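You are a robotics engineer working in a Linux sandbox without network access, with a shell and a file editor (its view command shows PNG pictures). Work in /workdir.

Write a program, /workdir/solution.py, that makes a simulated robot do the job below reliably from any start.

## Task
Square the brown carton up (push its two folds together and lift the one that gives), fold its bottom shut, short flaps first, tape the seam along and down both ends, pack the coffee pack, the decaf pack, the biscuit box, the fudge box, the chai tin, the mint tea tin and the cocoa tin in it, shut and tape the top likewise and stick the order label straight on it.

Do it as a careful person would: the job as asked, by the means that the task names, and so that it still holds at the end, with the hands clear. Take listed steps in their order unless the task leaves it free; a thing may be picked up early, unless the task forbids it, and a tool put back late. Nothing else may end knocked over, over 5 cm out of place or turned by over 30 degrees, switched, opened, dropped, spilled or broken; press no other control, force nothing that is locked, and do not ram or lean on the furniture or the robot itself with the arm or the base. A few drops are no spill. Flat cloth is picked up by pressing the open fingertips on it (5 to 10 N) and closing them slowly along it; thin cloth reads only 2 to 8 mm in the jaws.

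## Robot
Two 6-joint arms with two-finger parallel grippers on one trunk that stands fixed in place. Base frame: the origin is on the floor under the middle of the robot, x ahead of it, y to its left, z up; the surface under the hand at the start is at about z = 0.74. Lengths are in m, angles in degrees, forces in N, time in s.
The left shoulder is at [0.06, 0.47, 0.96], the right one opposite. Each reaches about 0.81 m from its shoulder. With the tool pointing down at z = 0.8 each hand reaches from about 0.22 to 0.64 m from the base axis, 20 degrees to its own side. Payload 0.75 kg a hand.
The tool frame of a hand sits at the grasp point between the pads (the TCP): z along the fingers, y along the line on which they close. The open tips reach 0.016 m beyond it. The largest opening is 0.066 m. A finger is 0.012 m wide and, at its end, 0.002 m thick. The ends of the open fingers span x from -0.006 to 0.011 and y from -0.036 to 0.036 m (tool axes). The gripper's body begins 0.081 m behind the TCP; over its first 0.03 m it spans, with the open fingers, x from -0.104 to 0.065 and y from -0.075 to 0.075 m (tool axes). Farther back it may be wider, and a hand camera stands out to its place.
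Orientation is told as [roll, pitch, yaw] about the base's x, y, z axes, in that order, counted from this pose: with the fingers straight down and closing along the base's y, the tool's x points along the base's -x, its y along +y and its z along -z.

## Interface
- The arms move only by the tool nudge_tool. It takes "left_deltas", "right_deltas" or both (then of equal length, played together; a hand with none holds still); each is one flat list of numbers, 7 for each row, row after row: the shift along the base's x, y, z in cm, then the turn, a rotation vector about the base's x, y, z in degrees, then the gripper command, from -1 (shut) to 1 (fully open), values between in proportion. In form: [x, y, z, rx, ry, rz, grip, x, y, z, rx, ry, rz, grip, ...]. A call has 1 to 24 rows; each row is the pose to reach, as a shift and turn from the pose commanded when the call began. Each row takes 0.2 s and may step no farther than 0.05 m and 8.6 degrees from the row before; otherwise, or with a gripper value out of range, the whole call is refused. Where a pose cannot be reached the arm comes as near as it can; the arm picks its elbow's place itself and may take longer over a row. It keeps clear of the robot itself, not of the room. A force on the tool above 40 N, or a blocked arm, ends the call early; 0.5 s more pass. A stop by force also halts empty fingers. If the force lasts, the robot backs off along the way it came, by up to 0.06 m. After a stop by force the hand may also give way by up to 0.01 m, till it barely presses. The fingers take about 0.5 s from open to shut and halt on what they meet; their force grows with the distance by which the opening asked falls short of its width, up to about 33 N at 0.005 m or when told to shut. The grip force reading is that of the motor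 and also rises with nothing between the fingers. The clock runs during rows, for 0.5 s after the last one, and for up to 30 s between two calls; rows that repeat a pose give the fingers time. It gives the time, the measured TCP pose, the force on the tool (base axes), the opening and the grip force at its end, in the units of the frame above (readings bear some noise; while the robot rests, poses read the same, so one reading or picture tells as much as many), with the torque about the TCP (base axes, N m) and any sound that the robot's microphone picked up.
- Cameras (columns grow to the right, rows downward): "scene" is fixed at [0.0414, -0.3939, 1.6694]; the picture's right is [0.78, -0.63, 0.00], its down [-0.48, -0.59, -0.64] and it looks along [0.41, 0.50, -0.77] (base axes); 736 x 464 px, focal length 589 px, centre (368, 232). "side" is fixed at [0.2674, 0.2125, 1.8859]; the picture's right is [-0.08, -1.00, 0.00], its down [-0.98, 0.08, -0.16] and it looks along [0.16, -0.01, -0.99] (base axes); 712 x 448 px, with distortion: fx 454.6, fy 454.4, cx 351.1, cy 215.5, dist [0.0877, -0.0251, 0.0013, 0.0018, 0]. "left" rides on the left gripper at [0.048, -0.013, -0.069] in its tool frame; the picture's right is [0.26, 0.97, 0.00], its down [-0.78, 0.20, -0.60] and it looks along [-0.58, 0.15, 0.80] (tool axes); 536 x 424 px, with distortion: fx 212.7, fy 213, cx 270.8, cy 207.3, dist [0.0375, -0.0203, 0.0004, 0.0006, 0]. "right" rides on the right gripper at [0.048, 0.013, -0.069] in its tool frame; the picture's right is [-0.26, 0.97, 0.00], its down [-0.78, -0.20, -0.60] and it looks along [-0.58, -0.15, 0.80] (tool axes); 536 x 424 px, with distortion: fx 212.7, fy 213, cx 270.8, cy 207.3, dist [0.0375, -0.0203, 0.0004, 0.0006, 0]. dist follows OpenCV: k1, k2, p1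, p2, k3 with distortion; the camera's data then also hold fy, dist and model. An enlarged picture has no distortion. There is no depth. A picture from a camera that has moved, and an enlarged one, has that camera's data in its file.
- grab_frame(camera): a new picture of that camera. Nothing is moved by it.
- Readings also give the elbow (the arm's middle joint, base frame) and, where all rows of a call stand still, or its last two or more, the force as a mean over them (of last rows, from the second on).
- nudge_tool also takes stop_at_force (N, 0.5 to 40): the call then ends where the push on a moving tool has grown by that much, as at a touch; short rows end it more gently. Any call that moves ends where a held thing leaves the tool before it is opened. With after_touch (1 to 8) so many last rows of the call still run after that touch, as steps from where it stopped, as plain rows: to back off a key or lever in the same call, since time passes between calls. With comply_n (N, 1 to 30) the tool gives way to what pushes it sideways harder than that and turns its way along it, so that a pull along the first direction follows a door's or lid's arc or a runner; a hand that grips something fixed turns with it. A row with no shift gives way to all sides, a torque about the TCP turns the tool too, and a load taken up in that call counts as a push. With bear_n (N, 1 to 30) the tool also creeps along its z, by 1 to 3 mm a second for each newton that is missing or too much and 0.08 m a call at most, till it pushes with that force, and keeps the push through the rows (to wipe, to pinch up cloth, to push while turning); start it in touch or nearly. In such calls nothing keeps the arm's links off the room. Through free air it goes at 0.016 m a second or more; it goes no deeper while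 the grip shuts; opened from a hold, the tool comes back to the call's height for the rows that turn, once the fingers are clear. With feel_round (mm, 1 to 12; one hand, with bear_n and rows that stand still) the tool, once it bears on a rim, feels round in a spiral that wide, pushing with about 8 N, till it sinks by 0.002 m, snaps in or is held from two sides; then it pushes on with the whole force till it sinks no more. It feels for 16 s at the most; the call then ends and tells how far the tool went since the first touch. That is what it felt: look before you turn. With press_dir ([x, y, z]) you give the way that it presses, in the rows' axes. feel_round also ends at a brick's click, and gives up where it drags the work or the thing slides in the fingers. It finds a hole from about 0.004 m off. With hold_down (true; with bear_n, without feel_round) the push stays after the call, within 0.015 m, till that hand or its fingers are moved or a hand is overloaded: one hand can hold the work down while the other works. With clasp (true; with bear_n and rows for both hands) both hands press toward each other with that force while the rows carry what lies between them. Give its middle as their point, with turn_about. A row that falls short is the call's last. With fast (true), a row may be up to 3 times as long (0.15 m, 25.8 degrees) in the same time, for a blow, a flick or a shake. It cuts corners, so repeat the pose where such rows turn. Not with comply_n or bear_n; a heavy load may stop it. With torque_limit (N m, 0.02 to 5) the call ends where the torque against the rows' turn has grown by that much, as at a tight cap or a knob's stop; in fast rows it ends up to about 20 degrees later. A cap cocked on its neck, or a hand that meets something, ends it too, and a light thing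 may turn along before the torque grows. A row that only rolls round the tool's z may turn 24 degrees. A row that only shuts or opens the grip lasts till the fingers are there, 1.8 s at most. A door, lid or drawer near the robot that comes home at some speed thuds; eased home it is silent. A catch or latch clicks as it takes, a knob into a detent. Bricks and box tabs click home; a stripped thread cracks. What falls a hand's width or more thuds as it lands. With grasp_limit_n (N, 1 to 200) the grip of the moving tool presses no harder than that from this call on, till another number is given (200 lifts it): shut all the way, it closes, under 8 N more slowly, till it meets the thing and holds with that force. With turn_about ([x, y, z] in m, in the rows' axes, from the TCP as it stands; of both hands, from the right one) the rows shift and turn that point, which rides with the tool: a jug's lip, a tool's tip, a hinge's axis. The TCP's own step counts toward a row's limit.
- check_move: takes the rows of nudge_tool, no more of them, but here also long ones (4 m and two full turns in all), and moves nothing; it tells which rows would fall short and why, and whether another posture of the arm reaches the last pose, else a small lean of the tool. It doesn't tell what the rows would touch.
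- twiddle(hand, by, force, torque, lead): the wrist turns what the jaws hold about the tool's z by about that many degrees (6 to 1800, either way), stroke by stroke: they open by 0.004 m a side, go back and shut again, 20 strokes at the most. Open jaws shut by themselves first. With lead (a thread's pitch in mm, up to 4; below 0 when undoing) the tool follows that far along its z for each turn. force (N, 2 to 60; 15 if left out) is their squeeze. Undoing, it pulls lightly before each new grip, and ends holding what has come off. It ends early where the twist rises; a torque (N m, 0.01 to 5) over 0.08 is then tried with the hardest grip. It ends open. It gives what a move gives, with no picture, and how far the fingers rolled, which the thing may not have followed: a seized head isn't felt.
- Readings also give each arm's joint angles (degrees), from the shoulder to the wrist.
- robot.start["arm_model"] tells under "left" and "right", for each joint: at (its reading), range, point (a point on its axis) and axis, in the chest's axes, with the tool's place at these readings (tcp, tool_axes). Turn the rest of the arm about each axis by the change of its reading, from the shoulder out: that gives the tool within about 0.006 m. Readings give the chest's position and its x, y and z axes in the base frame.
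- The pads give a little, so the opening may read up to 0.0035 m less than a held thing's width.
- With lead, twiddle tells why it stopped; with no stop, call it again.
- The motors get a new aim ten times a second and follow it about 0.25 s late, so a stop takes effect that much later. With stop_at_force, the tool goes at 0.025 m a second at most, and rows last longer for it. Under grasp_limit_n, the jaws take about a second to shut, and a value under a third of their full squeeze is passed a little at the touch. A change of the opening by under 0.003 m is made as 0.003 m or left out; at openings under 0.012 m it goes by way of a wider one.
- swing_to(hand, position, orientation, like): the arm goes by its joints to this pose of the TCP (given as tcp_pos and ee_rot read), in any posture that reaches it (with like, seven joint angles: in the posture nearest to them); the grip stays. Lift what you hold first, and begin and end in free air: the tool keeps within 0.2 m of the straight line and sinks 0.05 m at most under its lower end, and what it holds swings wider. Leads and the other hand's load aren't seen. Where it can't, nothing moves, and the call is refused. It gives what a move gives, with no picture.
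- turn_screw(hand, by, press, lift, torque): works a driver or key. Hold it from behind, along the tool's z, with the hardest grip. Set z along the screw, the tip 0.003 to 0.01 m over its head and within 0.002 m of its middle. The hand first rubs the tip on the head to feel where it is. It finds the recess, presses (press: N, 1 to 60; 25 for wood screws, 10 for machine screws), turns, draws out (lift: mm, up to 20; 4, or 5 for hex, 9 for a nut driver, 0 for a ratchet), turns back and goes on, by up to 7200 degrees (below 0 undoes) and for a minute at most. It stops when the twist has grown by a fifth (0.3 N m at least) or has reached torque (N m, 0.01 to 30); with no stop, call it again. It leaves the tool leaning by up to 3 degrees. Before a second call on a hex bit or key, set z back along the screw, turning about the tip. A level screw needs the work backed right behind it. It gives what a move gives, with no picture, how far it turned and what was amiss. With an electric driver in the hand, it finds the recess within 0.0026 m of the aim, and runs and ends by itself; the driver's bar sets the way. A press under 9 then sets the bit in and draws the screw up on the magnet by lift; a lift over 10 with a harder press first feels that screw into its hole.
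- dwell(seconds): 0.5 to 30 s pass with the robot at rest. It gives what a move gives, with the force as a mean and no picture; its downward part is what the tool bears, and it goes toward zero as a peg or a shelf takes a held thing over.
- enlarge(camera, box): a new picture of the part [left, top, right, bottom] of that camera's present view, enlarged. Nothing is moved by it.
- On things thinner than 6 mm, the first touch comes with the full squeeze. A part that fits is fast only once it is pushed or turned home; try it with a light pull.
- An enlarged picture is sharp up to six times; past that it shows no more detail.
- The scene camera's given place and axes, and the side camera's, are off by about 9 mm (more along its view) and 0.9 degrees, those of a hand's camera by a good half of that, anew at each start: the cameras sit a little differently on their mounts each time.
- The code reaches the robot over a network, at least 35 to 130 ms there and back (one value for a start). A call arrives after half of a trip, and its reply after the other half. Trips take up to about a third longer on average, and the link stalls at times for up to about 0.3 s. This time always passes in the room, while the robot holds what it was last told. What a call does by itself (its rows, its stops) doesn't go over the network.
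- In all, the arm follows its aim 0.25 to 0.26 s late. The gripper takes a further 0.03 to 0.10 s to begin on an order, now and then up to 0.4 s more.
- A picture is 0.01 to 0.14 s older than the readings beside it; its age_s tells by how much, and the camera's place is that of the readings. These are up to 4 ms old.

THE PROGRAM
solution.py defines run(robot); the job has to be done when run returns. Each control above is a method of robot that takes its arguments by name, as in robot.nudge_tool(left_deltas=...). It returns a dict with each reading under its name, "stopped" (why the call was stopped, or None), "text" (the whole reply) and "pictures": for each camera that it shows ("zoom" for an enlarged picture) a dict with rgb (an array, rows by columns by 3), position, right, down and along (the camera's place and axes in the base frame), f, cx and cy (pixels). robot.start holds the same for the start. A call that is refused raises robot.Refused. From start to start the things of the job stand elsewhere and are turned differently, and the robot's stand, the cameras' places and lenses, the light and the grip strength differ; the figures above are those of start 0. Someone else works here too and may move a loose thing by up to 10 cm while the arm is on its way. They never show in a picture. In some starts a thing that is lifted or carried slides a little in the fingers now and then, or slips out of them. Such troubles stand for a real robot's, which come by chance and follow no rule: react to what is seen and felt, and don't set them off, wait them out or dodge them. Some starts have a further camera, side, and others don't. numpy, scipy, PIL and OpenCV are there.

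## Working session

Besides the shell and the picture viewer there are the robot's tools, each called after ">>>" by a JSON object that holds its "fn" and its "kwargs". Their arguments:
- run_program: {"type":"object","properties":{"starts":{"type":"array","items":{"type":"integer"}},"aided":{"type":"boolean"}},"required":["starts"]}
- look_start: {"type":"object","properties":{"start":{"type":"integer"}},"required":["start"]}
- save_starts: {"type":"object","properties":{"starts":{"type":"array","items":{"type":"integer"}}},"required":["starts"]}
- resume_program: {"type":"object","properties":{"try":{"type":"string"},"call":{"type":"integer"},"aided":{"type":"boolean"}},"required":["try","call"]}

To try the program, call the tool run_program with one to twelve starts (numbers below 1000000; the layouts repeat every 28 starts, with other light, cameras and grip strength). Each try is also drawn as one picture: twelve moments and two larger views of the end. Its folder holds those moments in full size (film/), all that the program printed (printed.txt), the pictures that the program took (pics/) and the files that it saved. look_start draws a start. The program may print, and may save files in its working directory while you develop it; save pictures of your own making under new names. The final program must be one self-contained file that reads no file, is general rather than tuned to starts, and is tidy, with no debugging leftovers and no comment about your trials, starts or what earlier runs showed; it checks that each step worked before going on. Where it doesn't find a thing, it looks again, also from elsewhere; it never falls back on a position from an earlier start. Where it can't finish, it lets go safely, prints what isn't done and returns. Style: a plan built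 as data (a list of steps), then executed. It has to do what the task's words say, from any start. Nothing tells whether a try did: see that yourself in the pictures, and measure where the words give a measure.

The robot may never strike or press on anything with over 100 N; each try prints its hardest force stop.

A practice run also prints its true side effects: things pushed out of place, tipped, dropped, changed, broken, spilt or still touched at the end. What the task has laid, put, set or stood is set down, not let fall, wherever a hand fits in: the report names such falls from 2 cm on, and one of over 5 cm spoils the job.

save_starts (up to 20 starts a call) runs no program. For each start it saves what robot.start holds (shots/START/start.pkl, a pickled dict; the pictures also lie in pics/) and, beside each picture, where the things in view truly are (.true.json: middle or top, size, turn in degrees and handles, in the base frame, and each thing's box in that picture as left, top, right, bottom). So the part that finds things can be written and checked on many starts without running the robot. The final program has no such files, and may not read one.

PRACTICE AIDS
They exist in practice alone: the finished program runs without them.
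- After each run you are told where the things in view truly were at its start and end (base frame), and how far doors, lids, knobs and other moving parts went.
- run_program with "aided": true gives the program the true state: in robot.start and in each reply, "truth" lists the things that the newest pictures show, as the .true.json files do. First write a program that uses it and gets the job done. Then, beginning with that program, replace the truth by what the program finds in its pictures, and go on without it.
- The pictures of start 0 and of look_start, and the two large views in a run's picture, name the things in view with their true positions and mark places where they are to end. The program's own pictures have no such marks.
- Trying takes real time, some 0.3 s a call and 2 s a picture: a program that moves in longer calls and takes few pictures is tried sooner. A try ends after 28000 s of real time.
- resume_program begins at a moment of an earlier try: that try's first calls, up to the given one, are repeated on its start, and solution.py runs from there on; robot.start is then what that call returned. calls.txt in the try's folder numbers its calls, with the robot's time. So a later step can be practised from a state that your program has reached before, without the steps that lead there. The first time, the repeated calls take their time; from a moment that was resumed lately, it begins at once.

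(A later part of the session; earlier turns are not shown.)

```bash
cd /workdir; cat src/dev.py; cat brief.sh logs.sh; cat ed.py
```

```text
# ================================================================ DEV
import time, pickle, builtins, os, glob, traceback
from PIL import Image
np.set_printoptions(precision=4, suppress=True, linewidth=200)
_log = open('log.txt', 'w')
def print(*a, **k):
    builtins.print(*a, **k, file=_log); _log.flush()
def ints(v): return '(' + ','.join(str(int(round(float(x)))) for x in v) + ')'
class Quit(Exception): pass
D = dict(truth={}, n=0, job=None, verbose=False)
def now(): return D['job'].rig.reply.get('time', -1)
def st(tag='', who='lr'):
    s = '   %s t=%.1f' % (tag, now())
    for a in D['job'].arms:
        if a.name[0] in who: s += ' | %s p%s e%s r%.1f F%s o%.1f' % (a.name[0], ints(1000*a.pose.p), ints(1000*(a.pose.p - a.aim.p)), a.pose.gap(a.aim)[1], ints(a.force), 1000*a.opening)
    print(s)
class Spy:
    def __init__(self, robot): self.robot, self.start, self.Refused = robot, robot.start, robot.Refused
    def __getattr__(self, k): return getattr(self.robot, k)
    def grab_frame(self, camera):
        r = self.robot.grab_frame(camera=camera); D['truth'] = {t['name']: t for t in r.get('truth') or []}; D.setdefault('all', {}).update(D['truth']); D['shot'] = r
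        return r
def snap(cam='scene', name=None, at=None, size=0.45):
    robot = D['job'].rig.robot; r = robot.grab_frame(cam); p = r['pictures'][cam]
    if at is not None:
        v = View(p); c = v.project(at)[0]; h = size / 2 * v.K[0, 0] / norm(v.pose.p - at); H, W = v.rgb.shape[:2]
        p = robot.enlarge(camera=cam, box=[int(b) for b in (max(0, c[0] - h * 1.5), max(0, c[1] - h), min(W, c[0] + h * 1.5), min(H, c[1] + h))])['pictures']['zoom']
    Image.fromarray(p['rgb']).save('%s.png' % (name or 's%04d' % now()))
def true_box(T=None):
    from scipy.optimize import least_squares
    T={k.replace('brown carton ',''):t for k,t in (T or D['truth']).items() if 'pivot' in t}
    if len(T)<2: return None
    phi=[t['now'] if k!='back wall' else 180-t['now'] for k,t in T.items() if 'wall' in k]
    def model(phi):
        c,s=math.cos(math.radians(phi)),math.sin(math.radians(phi)); u=vec(-c,s,0); n=vec(s,c,0); m={}
        for e,sg in (('bottom',-1),('top',1)):
            m['front %s flap'%e]=(-0.085*u+vec(0,-0.00175,0.051*sg),-sg*X); m['back %s flap'%e]=(0.085*u+vec(0,0.00175,0.051*sg),sg*X)
            m['right %s flap'%e]=(-0.12*X-0.00175*n+0.047*sg*Z,sg*u); m['left %s flap'%e]=(0.12*X+0.00175*n+0.047*sg*Z,-sg*u)
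        m['right wall']=(-0.12*X-0.085*u,-Z); m['back wall']=(-0.12*X+0.085*u,-Z); m['left wall']=(0.12*X+0.085*u,-Z)
        return m
    def res(x):
        P=Pose(x[:3],from_turn(x[3:6])); m=model(x[6])
        return np.concatenate([np.r_[P@m[k][0]-t['pivot'],0.05*(P.R@m[k][1]-t['axis'])] for k,t in T.items()]+[[(x[6]-p)*0.01 for p in phi],[(x[6]-90)*1e-5]])
    best=None
    for r in ([70,70,70],[0,0,0],[170,0,0],[0,170,0],[0,0,170],[120,120,0]):
        b=least_squares(res,np.r_[0.45,0,0.85,r,90]); best=b if best is None or b.cost<best.cost else best
        if best.cost<1e-5: break
    x=best.x
    return Pose(x[:3],from_turn(x[3:6])),x[6],{k.replace(' bottom flap','B').replace(' top flap','T'):round(t['now']) for k,t in T.items() if 'flap' in k}
def box_line(T=None):
    c=D['job'].carton; b=true_box(T); s='est %s y%.0f sh%.0f U%s'%(ints(1000*c.pose.p),c.state[2],c.state[3],ints(c.state[8:]))
    if b:
        B,phi,fl=b; hd=lambda P: math.degrees(math.atan2(P.R[1,0],P.R[0,0]))
        s+=' | err%s %.1f up%s phi%.0f '%(ints(1000*(c.pose.p-B.p)),wrap(hd(c.pose)-hd(B),180),ints(10*B.R[:,2]),phi)+' '.join(sorted('%s%s=%d'%(k[0],k[-1],v) for k,v in fl.items() if abs(v)>2))
    return s
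def thing_line(t):
    tr=next((v for k,v in D.get('all',{}).items() if k.endswith(t.name)),None)
    if t.pose is None: return t.name[:4]+' none'
    return '%s%s'%(t.name[:4],ints([*(1000*(t.state[:2]-tr['centre'][:2])),wrap(t.state[2]-tr['yaw'],t.period)])+('T%d'%tr['tilt'] if tr.get('tilt',0)>3 else '') if tr else '?')
def keep(views, tag):
    D['n'] += 1
    job=D['job']
    pickle.dump(dict(views=[dict(jpg=cv2.imencode('.png',v.rgb)[1],pose=(v.pose.p,v.pose.R),K=v.K,dist=v.dist,arm=v.arm.name,grey=v.arm.grey,clear=np.packbits(v.clear),tool=(v.arm.pose.p,v.arm.pose.R)) for v in views],
        carton=(job.carton.state,job.carton.lying),things={t.name:t.state for t in job.things},truth=D.get('all'),fresh=D['truth']),open('v%04d_%s.pkl'%(now(),tag),'wb'))
def wrapm(cls, name, after=None, before=None):
    if not hasattr(cls,name): return
    f=getattr(cls,name)
    def g(self,*a,**k):
        if before: before(self,*a,**k)
        r=f(self,*a,**k)
        if after: after(self,r,*a,**k)
        return r
    g.__name__=name; setattr(cls,name,g)
_refine,_match=refine,match
def refine(views,thing,*a,**k):
    r=_refine(views,thing,*a,**k); D['q']=r; D['views']=views; return r
def match(views,thing,*a,**k):
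    before=thing.state; r=_match(views,thing,*a,**k); D['m']=r; D['views']=views; D['moved']=thing.state-before; return r
_look=Rig.look
def _look2(self,arm):
    v=_look(self,arm); D.setdefault('recent',[]).append(D['truth']); return v
Rig.look=_look2
def merged(n):
    T={}
    for t in D['recent'][-n:]: T.update(t)
    return T
wrapm(Eyes,'watch',lambda j,r,*a:(print('   watch t=%.0f m%.2f q%.2f n%d'%(now(),D['m'],D['q'],len(r)),box_line(merged(len(a) or 2))),keep(r,'watch')))
def _conf(j,r,t,views):
    if t is j.carton:
        if not r or D['verbose']: print('   confirm',r,'m%.2f'%D['m'],ints(D['moved'][:3]*vec(1000,1000,1)),box_line(merged(len(views))))
    else: print('   confirm',r,'q%.2f'%D['q'],thing_line(t))
    keep(views,'confirm')
wrapm(Eyes,'confirm',_conf)
wrapm(Eyes,'pick_out',lambda j,r,t,v,a:(print('   pick_out',r,'q%.2f'%D.get('q',0),thing_line(t)),len(v)<5 and keep(v,'pick')))
wrapm(Eyes,'survey',lambda j,r:print('   ',*[thing_line(t) for t in j.things],box_line(D['all'])))
def gun_line(job):
    t=D['truth'].get('red tape gun'); h=job.held; h.arrange(h.state); P=h.pose@Pose((0,0,0.029))
    return 'gun %s %s '%(ints(1000*h.state[:3]),np.round(h.state[3:],1))+(t and 'err %s yaw %.1f tilt %.1f'%(ints(1000*job.carton.top.R.T@(P.p-t['centre'])),wrap(math.degrees(math.atan2(P.R[1,0],P.R[0,0]))-t['yaw']),math.degrees(math.acos(P.R[2,2]))-t['tilt']) or '')
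wrapm(Taper,'tape',lambda j,r,*a:D.update(taping=0),lambda j,*a:D.update(taping=1))
def _cg(j,r):
    q=_refine(D['views'],j.held,(0.01,0.001,0.005,1.5,8,2)); print('   check t=%.0f q%.2f'%(now(),q),gun_line(j)); keep(D['views'],'gun')
wrapm(Taper,'check_gun',_cg)
def roller_line(j):
    R,T=j.right,j.carton.top; P=T.inv()@R.pose@R.in_hand
    return 'roller %s tilt %.1f skew %.1f pitch %.0f F%s load %.1f o%.1f left %s'%(ints(1000*(P@j.gun.contact)),math.degrees(P.R[2,2]),math.degrees(P.R[0,2]),math.degrees(math.asin(-P.R[2,0])),ints(T.R.T@R.felt()),norm(R.load),1000*R.opening,ints(1000*(j.left.pose.p-j.left.aim.p)))
_take = Rig.take
def _take2(self, reply):
    extra = [l for l in reply['text'].split('\n') if not l.startswith(('time:', 'left_', 'right_', 'chest')) and 'joints allow' not in l and 'stops so far' not in l and l!='heard: rip']
    if extra: print('  >> t=%.1f' % reply.get('time', -1), ' / '.join(extra)[:170])
    _take(self, reply)
    if D['verbose']>1: st()
    if D['verbose'] and D.get('taping'): print('     t=%.1f'%now(),roller_line(D['job']),'rip' if 'rip' in reply['text'] else '')
Rig.take = _take2
def flat(v):
    return ('Pose',v.p,v.R) if isinstance(v,Pose) else v
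def unflat(v):
    return Pose(v[1],v[2]) if isinstance(v,tuple) and len(v)==3 and isinstance(v[0],str) and v[0]=='Pose' else v
def plain(o): return {k:flat(v) for k,v in vars(o).items() if isinstance(v,(Pose,np.ndarray,int,float,bool,str,type(None),np.floating,np.bool_))}
def save(job,where):
    d=dict(where=where,job=plain(job),arms=[plain(a) for a in job.arms],things=[plain(t) for t in job.things],carton=plain(job.carton),truth=D.get('all'),held=job.held.state if job.right.holds is job.gun else None,holds=[a.holds and a.holds.name for a in job.arms])
    pickle.dump(d,open('/workdir/states/%s_%07.1f.pkl'%(os.getpid(),now()),'wb'))
def restore(job):
    t=job.rig.robot.start['time']; best=None
    if t<1: return (0,0)
    for f in sorted(glob.glob('/workdir/states/*.pkl'),key=os.path.getmtime):
        dt=t-float(f.split('_')[-1][:-4])
        if -25<dt<25:
            d=pickle.load(open(f,'rb')); e=sum(np.abs(s['joints']-a.joints).sum() for s,a in zip(d['arms'],job.arms))+0.02*abs(dt)
            if best is None or e<=best[0]+0.01: best=(e,d)
    print('resume',best and (round(best[0],2),best[1]['where']))
    d=best[1]; D['all']=d['truth'] or {}
    for o,s in zip([job,job.carton,*job.arms,*job.things],[d['job'],d['carton'],*d['arms'],*d['things']]): vars(o).update({k:unflat(v) for k,v in s.items() if o not in job.things or k in ('state','pose','on_table')})
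    job.carton.arrange(job.carton.state)
    for a in job.arms: a.read(job.rig.reply)
    for a,n in zip(job.arms,d.get('holds',[None,None])): a.carry(n and next(t for t in job.things if t.name==n),a.in_hand)
    if job.gun_home is None: job.gun_home=job.gun.state
    if d.get('held') is not None: job.held=HeldGun(job.gun,job.right); job.held.arrange(d['held'])
    return d['where']
def good_line(job,t):
    tr=D['truth'].get(t.name); T=job.carton.top; b=true_box(); T=T.shifted(b[0].p-job.carton.pose.p) if b else T
    return tr and 'at%s yaw %d tilt %d'%(ints(1000*(T.inv()@vec(*tr['centre']))),wrap(tr['yaw']-job.carton.state[2],t.period),tr['tilt'])
_search=search
def search(*a):
    D['search']=r=_search(*a); D['views']=a[0]; return r
wrapm(Packer,'sees_inside',lambda j,r,t:(print('   inside',r,'fit %.2f'%D['search'][1],good_line(j,t)),keep(D['views'],'packed')))
wrapm(Packer,'turn',lambda j,r,t:print('   turned t=%.0f'%now(),ints(t.state*vec(1000,1000,1))),lambda j,t:print('   turn',t.name,ints(t.state*vec(1000,1000,1))))
wrapm(Packer,'lift',lambda j,a,t,c:print('   lifted %s t=%.0f %s g%s z%s o%.1f'%(t.name,now(),a.name,ints(1000*a.in_hand.inv().p),ints(100*a.in_hand.inv().R[:,2]),1000*a.opening)))
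wrapm(Packer,'spare_place',lambda j,r,a,b:print('   spare place',a.holds.name,ints(a.holds.state*vec(1000,1000,1))))
wrapm(Eyes,'set_down',lambda j,r,a,*b,**k:st('set down',a.name[0]))
_share=taped_share
def taped_share(views,*a):
    r=_share(views,*a); print('   taped share %.2f'%r); keep(views,'tape'); return r
def label_line(job):
    tr=D['truth'].get('order label'); return tr and 'label at%s yaw %.1f tilt %d'%(ints(1000*(job.carton.top.inv()@vec(*tr['centre']))),wrap(tr['yaw']+90-job.carton.state[2],180),tr['tilt'])
wrapm(Labeller,'is_labelled',lambda j,r:print('   labelled',r,label_line(j),box_line()))
_play=Rig.play
def _play2(self,rows,touching=(),**o):
    n=D.get('trace')
    if not n or not touching or not D.get('trace_on',lambda:True)(): return _play(self,rows,touching,**o)
    for k in range(0,len(next(iter(rows.values()))),n):
        _play(self,{a:r[k:k+n] for a,r in rows.items()},touching,**o); self.robot.grab_frame('scene'); b=true_box()
        s='   t=%.1f'%now()
        for a in touching: s+=' %s tip%s e%s F%s'%(a.name[0],ints(1000*(a.pose@vec(0.0025,0,0.016))),ints(1000*(a.pose.p-a.aim.p)),ints(a.felt()))
        print(s,b and 'box%s x%s phi%.0f %s'%(ints(1000*b[0].p),ints(100*b[0].R[:,0]),b[1],' '.join('%s%s=%d'%(k[0],k[-1],v) for k,v in b[2].items() if abs(v)>2)))
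        if D.get('snaps'): snap('scene',None,D['job'].carton.pose.p,0.4)
Rig.play=_play2
def _push_line(self,r,*a,**k):
    if D.get('tips') and D['step']==D['tips']: print('     t=%.1f'%now(),*['%s%s F%s'%(a.name[0],ints(1000*(a.pose@vec(0.0025,-0.033*(a.opening>0.03),0.016))),ints(a.felt())) for a in self.arms],'%.1f'%(1000*norm(self.left.pose@vec(0.0025,0,0.016)-self.right.pose@vec(0.0025,-0.033,0.016))))
wrapm(Rig,'follow',_push_line)
wrapm(Job,'recover',lambda j,r:(D.update(recovered=True),print('   recovered t=%.0f'%now())))
def run(robot):
    job=D['job']=Job(Spy(robot)); first=restore(job); t0=time.time(); first=globals().get('FIRST') or first
    def failed(e):
        st('FAILED'); snap('scene',None,job.carton.pose.p if job.carton.pose else vec(0.4,0,0.8),0.6); job.carton.pose and print('   ',box_line())
        if 'views' in D: keep(D['views'],'fail')
        D['fails']=D.get('fails',0)+1
        if D['fails']>MOST_FAILS: print('quit:',e); raise Quit()
    def logged(i,j,step,check=False):
        def f(job,*a):
            if D.get('skip',0)>j and not check: return
            D['skip']=0; D['step']=(i,j)
            if STOP and (i,j)>=STOP: save(job,(i,j)); print('STEP %d.%d stop t=%.1f'%(i,j,now())); snap('scene','end',job.carton.pose.p); raise Quit()
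            save(job,(i,j))
            if not check: print('STEP %d.%d %s %s t=%.1f'%(i,j,step.__name__,a[0] if a else '',now()))
            try: r=step(job,*a)
            except Failed as e: failed(e); raise
            if check and not r:
                print('STEP %d.%d check false t=%.1f'%(i,j,now()))
                if not D.get('recovered'): failed('check')
            D['recovered']=False
            return r
        return f
    try:
        D['skip']=first[1]
        if 'experiment' in globals(): return experiment(job)
        for i,(name,steps,check) in enumerate(PLAN):
            own=lambda j,s,c=False:(logged(i,j,getattr(Job,s[0].__name__),c),*s[1:])
            if i>=first[0] and not do_stage(job,name,[own(j,s) for j,s in enumerate(steps)],own(len(steps),check,True)): print('NOT DONE',name); job.let_go(); break
        else:
            print('ALL DONE t=%.0f real %.0f'%(now(),time.time()-t0)); save(job,(len(PLAN),0)); snap('scene','end',job.carton.pose.p)
    except Quit: pass
    except Exception: print(traceback.format_exc())
#!/bin/bash
# brief.sh n : condensed logs
cd /workdir; date; ./logs.sh ${1:-1} 'confirm True|pick_out True|check t=|set down|lifted|watch t=|STEP \d+\.\d (watch|shift|survey|make_room)|STEP (7|8|9|1[0-3])\.2 pack|taped share (1|0.9)|inside True|tape\(' | python3 -c "
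import sys,re
out='';
for l in sys.stdin:
    l=l.rstrip(); m=re.match(r'STEP (\d+\.\d) (\w+).* t=(\d+).* call (\d+)',l)
    if m and m[2]!='check': out+=' %s:%s@%s#%s'%(m[1],m[2][:6],m[3],m[4]); continue
    if out: print(out); out=''
    print(l[:230])
print(out)"
#!/bin/bash
# logs.sh n [grep-v pattern]: logs of the last n runs, with call numbers for the steps
cd /workdir; for R in $(ls -d runs/* | sort -t/ -k2 -n | tail -${1:-1}); do echo "== $R"; python3 - $R "${2:-^$}" <<'PY'
import sys,re
R=sys.argv[1]
try: calls=[(int(l.split()[0]),float(l.split()[1])) for l in open(R+'/calls.txt') if l[0].isdigit()]
except Exception: calls=[]
for l in open(R+'/log.txt'):
    l=l.rstrip()
    if re.search(sys.argv[2],l): continue
    m=re.match(r'(STEP|ALL).* t=([\d.]+)',l)
    if m and calls: l+=' call %d'%min(calls,key=lambda c:abs(c[1]-float(m[2])))[0]
    print(l[:260])
PY
done
def _p(f): return '/workdir/src/'+f+('' if f.endswith('.py') else '.py')
def sub(f,a,b):
    s=open(_p(f)).read(); assert s.count(a)==1,(f,a,s.count(a)); open(_p(f),'w').write(s.replace(a,b))
def cut(f,a,b,new):
    """replace from marker a up to marker b (None: the end)"""
    s=open(_p(f)).read(); i=s.index(a); j=s.index(b,i) if b else len(s); open(_p(f),'w').write(s[:i]+new+s[j:])
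```

```bash
cd /workdir; cat src/see.py
```

```text
# ---------------------------------------------------------------- pictures

TABLE = 0.74


class View:
    """A picture with the camera that took it."""

    def __init__(self, data, arm=None):
        self.rgb = np.ascontiguousarray(data["rgb"])
        R = np.column_stack([data["right"], data["down"], data["along"]])
        self.pose = self.told = Pose(data["position"], Rotation.from_matrix(R).as_matrix())
        self.K = np.array([[data["f"], 0, data["cx"]], [0, data.get("fy", data["f"]), data["cy"]], [0, 0, 1.0]])
        self.dist = np.array(data.get("dist", np.zeros(5)), float)
        self.size = np.array(self.rgb.shape[1::-1])
        self.clear = np.ones(self.rgb.shape[:2], bool)
        self.arm, self.masks = arm, {}
        if arm:
            self.joints = arm.joints
            self.in_hand = arm.told.inv() @ self.told
            self.tool = arm.chain(arm.joints)[2].inv() @ arm.told
            self.place()

    def place(self):
        """Puts a hand camera where the arm's calibration says it was."""
        arm = self.arm
        self.pose = arm.chain(self.joints + arm.offsets)[2] @ self.tool @ arm.lens @ self.in_hand

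    def grey(self):
        """Samples of the table's colour."""
        grid = np.array([[x, y, TABLE] for x in np.arange(0.3, 0.62, 0.01) for y in np.arange(-0.6, 0.6, 0.01)])
        rgb = self.at(self.rgb, self.project(grid[self.sees(grid)])).astype(float)
        return rgb[(rgb.min(1) > 0.75 * rgb.max(1)) & (rgb.max(1) > 45)]

    def balance(self, grey):
        """Scales the colours so that the table is 1 in each."""
        self.light = cv2.GaussianBlur((self.rgb / grey).astype(np.float32), (0, 0), 0.7)
        self.hsv = cv2.cvtColor(self.light, cv2.COLOR_RGB2HSV)

    def at(self, picture, pixels):
        px = np.clip(pixels.astype(int), 0, self.size - 1)
        return picture[px[:, 1], px[:, 0]]

    def sees(self, points, margin=2):
        c, px = self.pose.inv() @ points, self.project(points)
        ahead = c[:, 2] > 0.55 * np.hypot(c[:, 0], c[:, 1]) + 0.01
        return ahead & np.all((px > margin) & (px < self.size - margin), 1) & self.at(self.clear, px)

    def project(self, points):
        c = self.pose.inv() @ np.atleast_2d(points)
        depth = np.maximum(c[:, 2], 1e-3)
        x, y = c[:, 0] / depth, c[:, 1] / depth
        k1, k2, p1, p2, k3 = self.dist
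        r2 = np.minimum(x * x + y * y, 3.0)
        g = 1 + r2 * (k1 + r2 * (k2 + r2 * k3))
        u = x * g + 2 * p1 * x * y + p2 * (r2 + 2 * x * x)
        v = y * g + 2 * p2 * x * y + p1 * (r2 + 2 * y * y)
        return np.column_stack([u * self.K[0, 0] + self.K[0, 2], v * self.K[1, 1] + self.K[1, 2]])

    def sights(self, pixels):
        """The directions of pixels, in the camera's axes."""
        if not len(pixels):
            return np.zeros((0, 3))
        n = cv2.undistortPoints(np.asarray(pixels, float).reshape(-1, 1, 2), self.K, self.dist).reshape(-1, 2)
        return units(np.column_stack([n, np.ones(len(n))]))

    def on_level(self, pixels, z):
        d = self.sights(pixels) @ self.pose.R.T
        return self.pose.p + d * ((z - self.pose.p[2]) / np.minimum(d[:, 2], -1e-3))[:, None]


def units(v):
    return v / np.linalg.norm(v, axis=-1, keepdims=True)


class Colour:
    """A hue with the saturation and brightness (the table's is 1) that go with it."""

    def __init__(self, hue, spread, saturation, brightness=(0.15, 9.0), tint=None):
        self.hue, self.spread, self.saturation, self.brightness = hue, spread, saturation, brightness
        rgb = cv2.cvtColor(np.float32([[[hue, 1, 1]]]), cv2.COLOR_HSV2RGB)[0, 0]
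        self.tint = np.float32(unit(rgb - rgb.mean()) if tint is None else tint)

    def mask(self, view):
        if self not in view.masks:
            h, s, v = cv2.split(view.hsv)
            view.masks[self] = ((np.abs(wrap(h - self.hue)) <= self.spread) & (s >= self.saturation[0]) & (s <= self.saturation[1])
                                & (v >= self.brightness[0]) & (v <= self.brightness[1]))
        return view.masks[self]


CARD = Colour(32, 11, (0.24, 0.66))
VIVID = Colour(0, 180, (0.35, 1))
ROLL = Colour(31, 11, (0.33, 1))
RED = Colour(3, 11, (0.5, 1))
BLACK = Colour(0, 180, (0, 0.4), (0, 0.55), tint=-np.ones(3) / 6)
DARK = Colour(0, 180, (0, 0.4), (0, 0.4))
WHITE = Colour(0, 180, (0, 0.25), (1.15, 9), tint=np.ones(3) / 6)

# ---------------------------------------------------------------- shapes


def block(size, at=(0, 0, 0), rounded=0.0):
    """The corners of a block that stands on the point given."""
    signs = np.array([[a, b, c] for a in (-1, 1) for b in (-1, 1) for c in (-1, 1)])
    cuts = 0.586 * rounded * (1 - np.eye(3)) if rounded else np.zeros((1, 3))
    return np.vstack([signs * (np.array(size) / 2 - cut) for cut in cuts]) + at + Z * size[2] / 2


def drum(radius, height, at):
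    return np.array([heading(a) * radius + Z * z for a in range(0, 360, 15) for z in (0, height)]) + at


def edges_of(points):
    """The edges of a convex body: for each, its two ends and the normals of its two faces."""
    hull = ConvexHull(points)
    normal = hull.equations[:, :3]
    return np.array([[*points[np.delete(corners, k)], normal[i], normal[j]]
                     for i, corners in enumerate(hull.simplices) for k, j in enumerate(hull.neighbors[i])
                     if i < j and normal[i] @ normal[j] < 0.999])


def border(a, b, face, outward):
    """The free edge of a thin sheet."""
    return [a, b, face, unit(0.05 * outward - face)]


class Thing:
    """A rigid thing of coloured parts, [(colour, edges), ...].

    It is searched for by blocks, [(colour, size, foot), ...], and kept clear of by its bulk, (size, foot);
    in a hand, by balls that cover it.
    """

    def __init__(self, name, parts, blocks, period=180, bulk=None):
        self.name, self.parts, self.blocks, self.period = name, parts, blocks, period
        self.size, self.foot = map(np.array, bulk or blocks[0][1:])
        self.state = self.pose = None
        self.pieces, self.on_table = [self], True
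        self.weight, self.centre, self.contact = 0.8, Z * self.size[2] / 2, np.zeros(3)
        self.balls = np.array([[*self.centre + x * (self.size[0] - self.size[1]) * X, 0.03] for x in (-0.5, 0, 0.5)])

    def arrange(self, state):
        """Stands it on the table at (x, y, yaw)."""
        self.state = np.array(state, float)
        self.pose = Pose(vec(*state[:2], TABLE), rot(Z, state[2]))

    def bulk(self):
        return [(self.pose @ Pose(self.foot + Z * self.size[2] / 2), self.size)] if self.pose and self.on_table else []

    def gap(self, point):
        """How far from a point its bulk lies, seen from above."""
        return norm(np.maximum(np.abs(self.pose.inv() @ vec(*point[:2], TABLE) - self.foot) - self.size / 2, 0)[:2])

    def shadow(self, view):
        return np.zeros(view.clear.shape, bool)


def place_of(pose):
    return vec(*pose.p[:2], math.degrees(math.atan2(pose.R[1, 0], pose.R[0, 0])))


def packet(name, size, colour, rounded=0.0):
    return Thing(name, [(colour, edges_of(block(size, rounded=rounded)))], [(colour, size, (0, 0, 0))])


def tin(name, colour):
    shape = np.vstack([block((0.0454, 0.0454, 0.001)), block((0.0474, 0.0474, 0.0001), (0, 0, 0.0357))])
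    return Thing(name, [(colour, edges_of(shape))], [(colour, (0.048, 0.048, 0.036), (0, 0, 0))], 90)


def goods():
    return [packet("coffee pack", (0.095, 0.048, 0.034), BLACK, 0.006),
            packet("decaf pack", (0.095, 0.048, 0.034), Colour(223, 14, (0.42, 1)), 0.0065),
            packet("biscuit box", (0.1, 0.045, 0.03), Colour(43, 7, (0.62, 1))),
            packet("fudge box", (0.075, 0.045, 0.028), Colour(338, 12, (0.28, 0.8))),
            tin("chai tin", Colour(3, 11, (0.36, 1))),
            tin("mint tea tin", Colour(115, 30, (0.22, 1))),
            tin("cocoa tin", Colour(22, 7, (0.55, 1)))]


def flat_carton():
    """The flat carton about its middle: the flaps' edges lie along y, the folds along x."""
    edges = [border(vec(0.137 * s, -0.202, 0.0138), vec(0.137 * s, 0.032, 0.0138), Z, s * X) for s in (-1, 1)]
    for y, low, high in ((-0.204, 0.006, 0.0138), (0.203, 0.0005, 0.008)):
        edges += [[vec(-0.045, y, z), vec(0.045, y, z), face, Y * np.sign(y)] for z, face in ((low, -Z), (high, Z))]
        edges += [[vec(0.055 * s, y - 0.001 * np.sign(y), z), vec(0.128 * s, y - 0.001 * np.sign(y), z), face, Y * np.sign(y)]
                  for s in (-1, 1) for z, face in ((low, -Z), (high, Z))]
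    return Thing("flat carton", [(CARD, np.array(edges))], [(CARD, (0.272, 0.407, 0.004), (0, 0, 0.006))])


def tape_gun():
    """The gun lying on its side, about the middle of its outline: x runs from the handle to the roller."""
    handle, roll = (RED, (0.1305, 0.022, 0.03), (-0.08825, -0.017, 0.014)), (0.036, 0.0085, 0.005)
    parts = [(RED, block(*handle[1:], 0.006)), (ROLL, drum(0.054, 0.048, roll)), (RED, drum(0.0357, 0.001, roll + 0.0474 * Z))]
    gun = Thing("tape gun", [(colour, edges_of(shape)) for colour, shape in parts],
                [handle, (RED, (0.06, 0.06, 0.002), (*roll[:2], 0.052))], 360, ((0.307, 0.125, 0.058), (0, 0, 0)))
    gun.weight, gun.centre, gun.contact = 5.5, vec(0.025, -0.005, 0.029), vec(0.1415, -0.0505, 0.029)
    gun.balls = np.array([[x, -0.017, 0.029, 0.02] for x in (-0.14, -0.11, -0.08)]
                         + [[0.036, 0.0085, 0.029, 0.06], [0.095, -0.025, 0.029, 0.035], [0.138, -0.044, 0.029, 0.032]])
    return gun


def order_label(height=0.075):
    """The label, so high over the table, with the bulk of its feeder: x runs from its free end inward."""
    size, foot = (0.114, 0.076, 0.0002), (0, 0, height)
    label = Thing("order label", [(WHITE, edges_of(block(size, foot)))], [(WHITE, size, foot)], 180, ((0.15, 0.11, height), (0.018, 0, 0)))
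    label.weight, label.balls = 0.0, np.array([[0, 0, height - drop, 0.045] for drop in (0.015, 0.05)])
    return label


LENGTH, WIDTH, FLAP, BOARD = 0.24, 0.17, 0.086, 0.0035
SPANS, HINGES = vec(WIDTH, LENGTH, WIDTH, LENGTH), vec(0.047, 0.051, 0.047, 0.051)  # of the walls toward +x, +y, -x and -y
PANELS = np.column_stack([np.r_[SPANS + 2 * BOARD, SPANS - 0.006, SPANS - 0.006], np.full(12, BOARD), np.r_[2 * HINGES, np.full(8, FLAP)]])
SEAM = np.array([[x, 0, BOARD / 2] for x in np.linspace(-0.11, 0.11, 23)])
FLAT = 2  # the angle between the walls of the flat carton
SHEAR, LOWER, UPPER, SHORT, LONG = 3, [4, 5, 6, 7], [8, 9, 10, 11], [8, 10], [9, 11]  # places in the carton's state


class Carton:
    """Four walls and eight flaps; its x runs along the long walls, its z along the tube.

    Its state holds x, y, yaw, the angle between the walls and how far each flap is folded in. Lying, it is
    placed by the wall that it lies on, else by its middle. A flap has the same number as a piece and in the state.
    """

    name = "carton"

    def __init__(self):
        self.pieces = [Thing("panel", [(CARD, edges_of(block(size)))], [(CARD, size, (0, 0, 0))]) for size in PANELS]
        self.state = self.pose = None
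        self.lying = self.on_table = True

    def arrange(self, state):
        self.state = np.array(state, float)
        facing, across = heading(90 - state[SHEAR]), heading(180 - state[SHEAR])
        outward = np.tile([facing, Y, -facing, -Y], (3, 1))
        middles = np.tile([X * LENGTH, across * WIDTH, -X * LENGTH, -across * WIDTH], (3, 1)) / 2 + outward * BOARD / 2
        folds = np.radians(np.r_[np.zeros(4), state[4:]])[:, None]
        up = np.repeat([Z, -Z, Z], 4, 0) * np.cos(folds) - outward * np.sin(folds)
        along = np.cross(Z, outward)
        R = rot(Z, state[2]) @ (np.column_stack([Y, Z, X]) if self.lying else np.eye(3))
        axes = R @ np.stack([along, np.cross(up, along), up], 2)
        feet = (middles + np.r_[-HINGES, -HINGES, HINGES][:, None] * Z) @ R.T
        corners = feet[:, None] + (np.array([[-0.5, 0, 0], [0.5, 0, 0], [0.5, 0, 1], [-0.5, 0, 1]]) * PANELS[:, None]) @ axes.transpose(0, 2, 1)
        lowest = (corners[..., 2].min(1) - np.abs(axes[:, 2, 1]) * BOARD / 2).min()
        self.pose = Pose(vec(*(state[:2] - self.lying * (R @ middles[3])[:2]), TABLE - lowest), R)
        self.corners = corners + self.pose.p
        for piece, foot, own in zip(self.pieces, feet, axes):
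            piece.pose = Pose(self.pose.p + foot, own)

    def expect(self, places, values):
        state = self.state.copy()
        state[places] = values
        self.arrange(state)

    @property
    def top(self):
        """The frame in the middle between the upper long flaps' hinges."""
        return self.pose @ Pose(Z * HINGES[1])

    def bulk(self):
        return [block for piece in self.pieces for block in piece.bulk()] if self.on_table else []

    def shadow(self, view, shrink=1):
        """Where a picture, made so many times smaller, should show it."""
        mask = np.zeros(view.size[::-1] // shrink, np.uint8)
        for corners in view.project(self.corners.reshape(-1, 3)).reshape(-1, 4, 2):
            cv2.fillConvexPoly(mask, np.int32(16 * np.clip(corners / shrink - 0.5, -1500, 1500)), 1, shift=4)
        return mask > 0


# ---------------------------------------------------------------- fitting


def solve(misses, x, sigma, soft, rounds=4, likely=None):
    """Makes the misses small, paying little heed to those well over `soft`; x keeps within about sigma of what is likely."""
    likely, x = x if likely is None else likely, np.array(x, float)
    for _ in range(rounds):
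        r = misses(x)
        J = np.column_stack([(misses(x + 1e-3 * step) - r) / 1e-3 for step in np.diag(sigma)])
        weight = 0.25 / (soft ** 2 + r ** 2)
        step = np.linalg.solve(J.T @ (J * weight[:, None]) + np.eye(len(x)), -J.T @ (weight * r) - (x - likely) / sigma)
        x += step * sigma
        if np.abs(step).max() < 0.003:
            break
    return x, misses(x)


def trace(view, thing, reach, covered=None):
    """Finds a thing's outline within so many pixels of where it should be, but where other pieces cover the background.

    Gives rows of (sight, edge's start, edge's end), and for how many it looked.
    """
    found, sought = [np.zeros((0, 3, 3))], 0
    eye = thing.pose.inv() @ view.pose.p
    for colour, edges in thing.parts:
        a, b, one, other = edges.transpose(1, 0, 2)
        rim = np.sum(one * (eye - a), 1) * np.sum(other * (eye - a), 1) < 0
        a, b, out = a[rim], b[rim], (one + other)[rim]
        across = units(np.cross(a - eye, b - eye))
        flip = (np.sum(across * out, 1) < 0)[:, None]
        a, b, across = np.where(flip, b, a), np.where(flip, a, b), np.where(flip, -across, across)
        length = view.K[0, 0] * np.linalg.norm(units(a - eye) - units(b - eye), axis=1)
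        count = np.where(length < 3, 0, np.ceil(np.sqrt(length / 2))).astype(int)
        if not count.sum():
            continue
        which = np.repeat(np.arange(len(a)), count)
        points = a[which] + (b - a)[which] * np.concatenate([(np.arange(n) + 1) / (n + 1) for n in count])[:, None]
        px = view.project(thing.pose @ points)
        normal = units(view.project(thing.pose @ (points + 1e-4 * across[which])) - px + 1e-9)
        open_to_view = view.sees(thing.pose @ points, 5) & view.at(view.clear, px + 3 * normal)
        if covered is not None:
            open_to_view &= ~(view.at(covered, px + 2.5 * normal) | view.at(covered, px + 6 * normal))
        steps = np.arange(-reach - 3, reach + 3.1, 0.5)
        line = np.float32(px[:, None] + steps[:, None] * normal[:, None] - 0.5)
        tint = cv2.remap(view.light, line[..., 0], line[..., 1], cv2.INTER_LINEAR) @ colour.tint
        fall = np.minimum(tint[:, 3:-9], tint[:, 1:-11] + 0.05) - np.maximum(tint[:, 9:-3], tint[:, 12:])
        best, rows = 6 + np.argmax(fall * (1 - 0.2 * np.abs(steps[6:-6]) / reach), 1), np.arange(len(px))
        near = tint[rows[:, None], best[:, None] + np.arange(-4, 5)]
        slope = np.maximum(-np.diff(near, axis=1), 0) ** 2 + 1e-12
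        px = px + normal * (steps[best] + slope @ np.arange(-1.75, 1.8, 0.5) / slope.sum(1))[:, None]
        own = colour.mask(view)
        open_to_view &= view.at(view.clear, px + 3 * normal)
        if colour is not BLACK:
            open_to_view &= ~view.at(DARK.mask(view), px + 3 * normal)
        ok = open_to_view & (fall[rows, best - 6] > 0.045) & (view.at(own, px - 1.5 * normal) | view.at(own, px - 2.5 * normal))
        found.append(np.stack([view.sights(px[ok]), a[which][ok], b[which][ok]], 1))
        sought += open_to_view.sum()
    return np.concatenate(found), sought


def off_edge(view, thing, traced):
    """By how many pixels traced points lie outside the thing's edges."""
    eye = thing.pose.inv() @ view.pose
    across = units(np.cross(traced[:, 1] - eye.p, traced[:, 2] - eye.p))
    return view.K[0, 0] * np.sum(across * (traced[:, 0] @ eye.R.T), 1)


def paint(views, colour, heights, cells):
    """For places on the table: 1 where the views agree on a body of this colour between two heights, -1 where on none."""
    votes, weights = 0.0, 0.1
    for view in views:
        mask = cv2.morphologyEx(colour.mask(view).astype(np.uint8), cv2.MORPH_CLOSE, np.ones((5, 5))) > 0
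        levels = [np.column_stack([cells, np.full(len(cells), TABLE + z)]) for z in heights]
        seen = np.array([view.sees(points) for points in levels])
        filled = np.all(~seen | [view.at(mask, view.project(points)) for points in levels], 0)
        steep = np.maximum(units(view.pose.p - levels[0])[:, 2], 0) ** 2
        weight = steep * np.where(filled, seen.mean(0), 1.0)
        votes, weights = votes + weight * (2.0 * filled - 1), weights + weight
    return votes / weights


def search(views, thing, area, avoid=(), cell=0.004):
    """The likeliest place (x, y, yaw) of a thing within an area (two corners), and how well it fits, from 0 to 1."""
    reach = max(norm(np.abs(foot[:2]) + np.array(size[:2]) / 2) for _, size, foot in thing.blocks) + 0.015
    half = math.ceil(reach / cell)
    xs, ys = (np.arange(low - half * cell, high + half * cell, cell) for low, high in zip(*area))
    cells = np.stack(np.meshgrid(xs, ys, indexing="ij"), -1)
    maps = [np.float32(paint(views, colour, (foot[2] + 0.25 * size[2], foot[2] + size[2]), cells.reshape(-1, 2))).reshape(cells.shape[:2])
            for colour, size, foot in thing.blocks]
    free = np.ones(cells.shape[:2], bool)
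    for at, radius in avoid:
        free &= np.linalg.norm(cells - at[:2], axis=-1) > radius
    local = np.stack(np.meshgrid(*[np.arange(-half, half + 1) * cell] * 2, indexing="ij"), -1)
    best = (None, -1.0)
    for yaw in np.arange(-thing.period / 2, thing.period / 2, min(15.0, 0.6 / reach)):
        fit = 0.0
        for (_, size, foot), painted in zip(thing.blocks, maps):
            beyond = (np.abs(local @ rot(Z, yaw)[:2, :2] - foot[:2]) - np.array(size[:2]) / 2).max(-1)
            core, ring = (beyond < 0) & (beyond > -0.03), (beyond > 0.002) & (beyond < 0.012)
            fit = fit + cv2.filter2D(painted, -1, np.float32(core / core.sum() - ring / ring.sum()), borderType=cv2.BORDER_CONSTANT)
        fit = np.where(free, fit / 2 / len(maps), -1)[half:-half, half:-half]
        i, j = np.unravel_index(np.argmax(fit), fit.shape)
        if fit[i, j] > best[1]:
            best = (vec(*cells[i + half, j + half], yaw), float(fit[i, j]))
    return best


def refine(views, thing, sigma=(0.05, 0.05, 10)):
    """Fits a thing's state, where sigma lets it vary, to its outline; gives the share of the outline in view that fits."""
    sigma, state = np.array(sigma, float), thing.state.copy()
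    free = sigma > 0
    likely = state[free]
    for reach, soft in ((9, 3.0), (5, 1.2), (3, 0.6)):
        shadows = [thing.shadow(view) for view in views]
        traces = [(view, piece, *trace(view, piece, reach, covered)) for view, covered in zip(views, shadows) for piece in thing.pieces]
        if sum(len(t[2]) for t in traces) < 8:
            return 0.0

        def misses(x):
            state[free] = x
            thing.arrange(state)
            return np.concatenate([off_edge(*t[:3]) for t in traces if len(t[2])])
        left = solve(misses, state[free], sigma[free], soft, likely=likely)[1]
    return float(np.sum(np.abs(left) < 2) / (sum(t[3] for t in traces) + 3))


def climb(score, state, sigma):
    """Steps a state, by ever smaller shares of sigma, to where the score is greatest."""
    best = score(state)
    for size in (1, 0.5, 0.25, 0.12):
        before = -np.inf
        while best > before:
            before = best
            for step in size * np.diag(sigma)[sigma > 0]:
                best, state = max([(best, state)] + [(score(trial), trial) for trial in (state + step, state - step)], key=lambda t: t[0])
    return state


def match(views, carton, sigma):
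    """Lays the carton over the card that the views show, from afar; gives the share of it in view that shows as card."""
    likely, maps = carton.state, []
    for view in views:
        card = CARD.mask(view)
        shown = np.float32(np.where(card, 1, -1) * (view.clear & (card | ~(BLACK.mask(view) | VIVID.mask(view)))))
        area = (4 * norm(view.pose.p - carton.pose.p) / view.K[0, 0]) ** 2
        maps.append(area * cv2.resize(shown, tuple(view.size // 4), interpolation=cv2.INTER_AREA))
    under = lambda: np.concatenate([shown[carton.shadow(view, 4)] for view, shown in zip(views, maps)])

    def score(state):
        carton.arrange(state)
        return under().sum() - 2e-4 * np.sum(np.abs(state - likely) / np.maximum(sigma, 1e-9))
    state = climb(score, likely, sigma * (np.arange(12) < 3))
    for flap in LONG + SHORT if sigma[UPPER].any() else []:
        state = max((np.where(np.arange(12) == flap, fold, state) for fold in (state[flap], 0, 30, 60, 90)), key=score)
    carton.arrange(climb(score, state, sigma))
    return float(np.maximum(under(), 0).sum() / (np.abs(under()).sum() + 1e-4))


def taped_share(views, top, line):
    """The share of some points in the top's frame that show tape: it is more strongly coloured than the card on both sides."""
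    rows, shown = [top @ (np.array(line) + side * Y) for side in (0, 0.045, -0.045)], []
    for view in views:
        middle, *sides = (view.at(view.hsv[..., 1], view.project(row)) for row in rows)
        shown.append(view.sees(rows[0]) & (middle > np.max(sides, 0) + 0.08))
    return float(np.mean(np.any(shown, 0)))
```

```bash
cd /workdir; ./logs.sh 2 'confirm True|pick_out True' | cut -c1-170
```

```text
== runs/132_start1
resume (np.float64(0.0), (16, 3))
STEP 16.3 tape 0.07 t=747.0 call 495
     t=750.5 roller (400,-318,31) tilt 42.2 skew -7.7 pitch 13 F(-3,-2,3) load 0.0 o21.8 left (1,5,1)
     t=753.6 roller (166,6,-6) tilt -1.0 skew 1.0 pitch 72 F(-2,-2,-1) load 0.0 o21.8 left (1,5,1)
     t=755.2 roller (157,3,-69) tilt -0.7 skew 0.2 pitch 76 F(2,4,-2) load 0.0 o21.8 left (1,5,1)
   check t=755 q0.81 gun (0,-1,4) [-0.4  1.3  0.5] err (0,-1,-2) yaw 0.1 tilt 0.1
     t=756.6 roller (156,-2,-72) tilt 0.0 skew -0.1 pitch 76 F(-2,-2,-3) load 0.0 o21.8 left (1,5,1)
     t=758.1 roller (134,0,-77) tilt 0.7 skew 0.6 pitch 76 F(7,2,5) load 7.0 o21.8 left (1,5,1)
     t=759.2 roller (134,0,-77) tilt 0.7 skew 0.6 pitch 76 F(8,1,6) load 6.9 o21.8 left (1,5,1)
     t=760.5 roller (131,0,-56) tilt 0.9 skew 1.5 pitch 75 F(3,-3,5) load 6.4 o21.8 left (1,5,1)
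     t=761.8 roller (127,3,-37) tilt 1.3 skew 2.8 pitch 73 F(4,-3,4) load 8.3 o22.1 left (1,5,1)
     t=763.1 roller (125,7,-19) tilt 1.2 skew 3.5 pitch 69 F(9,5,-1) load 9.1 o22.1 left (1,5,1) rip
     t=764.8 roller (135,0,-11) tilt 1.2 skew 0.3 pitch 69 F(-3,-3,6) load 0.0 o21.8 left (1,5,1)
     t=766.4 roller (112,2,19) tilt 0.8 skew 0.2 pitch 60 F(2,5,0) load 0.0 o21.8 left (1,5,1)
   check t=766 q0.71 gun (0,-2,4) [0.1 3.1 1.7] err (1,-1,-1) yaw -0.3 tilt -0.0
     t=767.5 roller (114,-1,20) tilt 0.2 skew -0.2 pitch 60 F(-1,-2,1) load 0.0 o21.8 left (1,5,1)
     t=768.3 roller (112,-1,21) tilt -0.0 skew -0.2 pitch 60 F(-2,-2,4) load 0.0 o21.8 left (1,5,1)
     t=769.6 roller (107,-3,12) tilt 0.6 skew 0.5 pitch 60 F(2,5,5) load 11.0 o21.8 left (1,5,1) rip
     t=770.4 roller (107,-3,13) tilt 0.8 skew 0.8 pitch 59 F(1,4,10) load 12.9 o21.8 left (1,5,1)
     t=771.6 roller (86,-6,13) tilt 1.2 skew 0.8 pitch 56 F(1,3,8) load 12.6 o21.8 left (1,5,1) rip
     t=772.9 roller (61,-7,13) tilt 1.4 skew 0.6 pitch 54 F(-1,2,11) load 12.9 o21.8 left (1,5,1) rip
     t=774.0 roller (41,-6,13) tilt 1.3 skew 0.6 pitch 52 F(2,3,6) load 12.1 o21.8 left (1,5,1) rip
     t=777.2 roller (40,-7,13) tilt 1.3 skew 0.5 pitch 51 F(0,2,9) load 12.1 o21.8 left (-1,2,-2)
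     t=779.0 roller (40,-7,13) tilt 1.3 skew 0.6 pitch 51 F(0,1,10) load 13.4 o21.8 left (0,2,4)
     t=780.4 roller (13,-8,13) tilt 1.9 skew 1.1 pitch 48 F(0,1,10) load 13.0 o21.8 left (0,2,4) rip
     t=781.7 roller (-17,-8,13) tilt 2.1 skew 0.9 pitch 44 F(2,-2,7) load 12.7 o21.8 left (0,2,4) rip
     t=783.1 roller (-48,-10,12) tilt 2.4 skew 0.7 pitch 41 F(1,-3,8) load 13.7 o21.8 left (0,2,4) rip
     t=784.5 roller (-77,-11,11) tilt 2.8 skew 0.7 pitch 38 F(4,-2,6) load 14.0 o21.8 left (0,2,4) rip
     t=785.6 roller (-101,-11,10) tilt 3.4 skew 0.9 pitch 35 F(3,-2,8) load 15.4 o21.8 left (0,2,4) rip
     t=787.4 roller (-114,1,28) tilt -0.4 skew 0.1 pitch 33 F(2,-4,1) load 0.0 o21.8 left (0,2,4)
     t=789.5 roller (-145,0,-2) tilt -0.6 skew 0.2 pitch 29 F(-1,1,3) load 0.0 o21.8 left (0,2,4)
   check t=790 q0.64 gun (1,-2,4) [0.3 3.4 1.6] err (0,1,0) yaw 0.4 tilt -0.1
     t=790.8 roller (-147,-1,-12) tilt -0.1 skew -0.1 pitch 30 F(4,-3,-1) load 0.0 o21.8 left (0,2,4)
     t=792.4 roller (-132,0,-15) tilt -0.1 skew -0.1 pitch 30 F(-10,3,3) load 7.0 o21.8 left (0,2,4) rip
     t=793.4 roller (-132,0,-15) tilt -0.2 skew -0.1 pitch 30 F(-4,0,2) load 5.6 o21.8 left (0,2,4)
     t=794.7 roller (-132,1,-29) tilt -0.6 skew -0.5 pitch 31 F(-6,2,3) load 7.1 o21.8 left (0,2,4)
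  >> t=796.1 heard: rip, snap, rip
     t=796.1 roller (-130,-1,-56) tilt -0.2 skew -0.9 pitch 35 F(-10,3,3) load 7.6 o21.8 left (-4,-3,4) rip
     t=797.6 roller (-165,1,-59) tilt 0.2 skew 0.3 pitch 50 F(-3,2,2) load 0.0 o21.8 left (-1,-1,4) rip
  >> t=799.5 heard: snap
     t=799.5 roller (-164,1,34) tilt 0.5 skew 0.1 pitch 50 F(-1,-2,0) load 0.0 o21.8 left (-1,-1,4)
     t=802.2 roller (-165,1,35) tilt 0.4 skew 0.1 pitch 50 F(0,-1,1) load 0.0 o21.8 left (4,2,-5)
STEP 16.4 stop t=802.2 call 565
== runs/133_start1
resume (np.float64(0.0), (16, 3))
STEP 16.3 tape 0.07 t=747.0 call 495
     t=750.5 roller (400,-318,31) tilt 42.2 skew -7.7 pitch 13 F(-3,-2,3) load 0.0 o21.8 left (1,5,1)
     t=753.6 roller (166,6,-6) tilt -1.0 skew 1.0 pitch 72 F(-2,-2,-1) load 0.0 o21.8 left (1,5,1)
     t=755.2 roller (157,3,-69) tilt -0.7 skew 0.2 pitch 76 F(2,4,-2) load 0.0 o21.8 left (1,5,1)
   check t=755 q0.82 gun (-1,-1,4) [-0.4  1.3  0.5] err (0,-1,-2) yaw 0.1 tilt 0.1
     t=756.5 roller (155,-2,-72) tilt 0.4 skew 0.1 pitch 76 F(-2,-2,-3) load 0.0 o21.8 left (1,5,1)
     t=757.7 roller (135,0,-77) tilt 0.5 skew 0.7 pitch 76 F(7,2,5) load 7.0 o21.8 left (1,5,1)
     t=758.4 roller (134,0,-77) tilt 0.5 skew 0.7 pitch 76 F(8,1,6) load 6.8 o21.8 left (1,5,1)
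     t=759.4 roller (132,1,-56) tilt 0.5 skew 1.4 pitch 75 F(3,-4,5) load 6.4 o21.8 left (1,5,1)
     t=760.6 roller (127,4,-37) tilt 0.9 skew 2.7 pitch 72 F(4,-3,5) load 8.2 o21.8 left (1,5,1) rip
     t=761.5 roller (126,6,-19) tilt 1.1 skew 3.6 pitch 69 F(8,5,0) load 9.1 o22.1 left (1,5,1) rip
     t=762.9 roller (136,0,-10) tilt 0.6 skew 0.1 pitch 69 F(-2,-4,5) load 0.0 o21.8 left (1,5,1)
     t=764.5 roller (113,3,19) tilt 0.4 skew 0.3 pitch 60 F(1,5,1) load 0.0 o21.8 left (1,5,1)
   check t=764 q0.69 gun (0,-1,4) [0.2 3.  1.7] err (1,-1,-1) yaw 0.3 tilt 0.4
     t=765.5 roller (113,-3,20) tilt 0.5 skew -0.3 pitch 60 F(-2,-2,3) load 0.0 o21.8 left (1,5,1)
     t=766.9 roller (109,-2,12) tilt 0.4 skew 0.6 pitch 59 F(3,6,5) load 11.0 o21.8 left (1,5,1) rip
     t=767.6 roller (109,-2,12) tilt 0.6 skew 1.0 pitch 59 F(1,3,10) load 13.0 o21.8 left (1,5,1)
     t=768.8 roller (88,-5,12) tilt 0.8 skew 0.4 pitch 56 F(1,3,9) load 12.2 o21.8 left (1,5,1) rip
     t=770.0 roller (62,-6,13) tilt 0.8 skew 0.1 pitch 54 F(0,2,9) load 12.3 o21.8 left (1,5,1) rip
     t=771.2 roller (42,-6,13) tilt 0.9 skew 0.2 pitch 51 F(0,2,9) load 12.2 o21.8 left (1,5,1) rip
     t=774.3 roller (41,-6,13) tilt 0.9 skew 0.2 pitch 51 F(2,2,7) load 12.2 o21.8 left (-1,3,-2)
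     t=776.1 roller (41,-6,13) tilt 0.9 skew 0.2 pitch 51 F(-1,1,9) load 12.4 o21.8 left (1,0,4)
     t=777.5 roller (15,-7,13) tilt 1.6 skew 0.5 pitch 47 F(0,0,9) load 12.2 o21.8 left (1,0,4) rip
     t=778.9 roller (-16,-8,12) tilt 1.9 skew 0.4 pitch 44 F(2,-3,7) load 12.1 o21.8 left (1,0,4) rip
     t=780.2 roller (-45,-9,12) tilt 2.4 skew 0.4 pitch 41 F(3,-1,7) load 13.3 o21.8 left (1,0,4) rip
     t=781.6 roller (-75,-11,11) tilt 2.9 skew 0.5 pitch 38 F(2,-2,8) load 14.5 o21.8 left (1,0,4) rip
     t=782.8 roller (-99,-11,9) tilt 2.8 skew 0.5 pitch 35 F(2,-3,8) load 14.9 o22.1 left (1,0,4) rip
     t=784.4 roller (-114,0,27) tilt -0.6 skew -0.3 pitch 33 F(2,-4,2) load 0.0 o21.8 left (1,0,4)
     t=786.1 roller (-145,1,-4) tilt -0.7 skew 0.0 pitch 29 F(-1,1,3) load 0.0 o21.8 left (1,0,4)
   check t=786 q0.66 gun (1,-2,4) [0.5 3.5 1.7] err (1,2,1) yaw 0.5 tilt 0.2
     t=787.2 roller (-148,-1,-13) tilt -0.2 skew -0.2 pitch 30 F(3,-3,0) load 0.0 o21.8 left (1,0,4)
     t=788.4 roller (-132,1,-14) tilt -0.4 skew -0.5 pitch 30 F(-10,3,3) load 7.0 o21.8 left (-2,-3,4) rip
     t=789.1 roller (-132,1,-14) tilt -0.4 skew -0.4 pitch 30 F(-5,2,3) load 5.6 o21.8 left (-2,-3,4)
     t=790.2 roller (-131,1,-29) tilt -0.6 skew -0.4 pitch 31 F(-7,2,3) load 6.7 o21.8 left (-2,-3,4)
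  >> t=791.2 heard: rip, snap, rip
     t=791.2 roller (-130,-1,-55) tilt -0.1 skew -0.9 pitch 35 F(-9,3,2) load 6.8 o21.8 left (-2,-3,4) rip
     t=792.4 roller (-164,0,-58) tilt 0.1 skew -0.0 pitch 50 F(-3,3,2) load 0.0 o21.8 left (-1,-2,4)
  >> t=793.9 heard: snap
     t=793.9 roller (-163,1,35) tilt 0.5 skew 0.1 pitch 50 F(1,-1,-1) load 0.0 o21.8 left (-1,-2,4)
     t=796.3 roller (-163,1,36) tilt 0.4 skew -0.0 pitch 50 F(0,-1,0) load 0.0 o21.8 left (3,1,-6)
STEP 16.4 stop t=796.3 call 532
```

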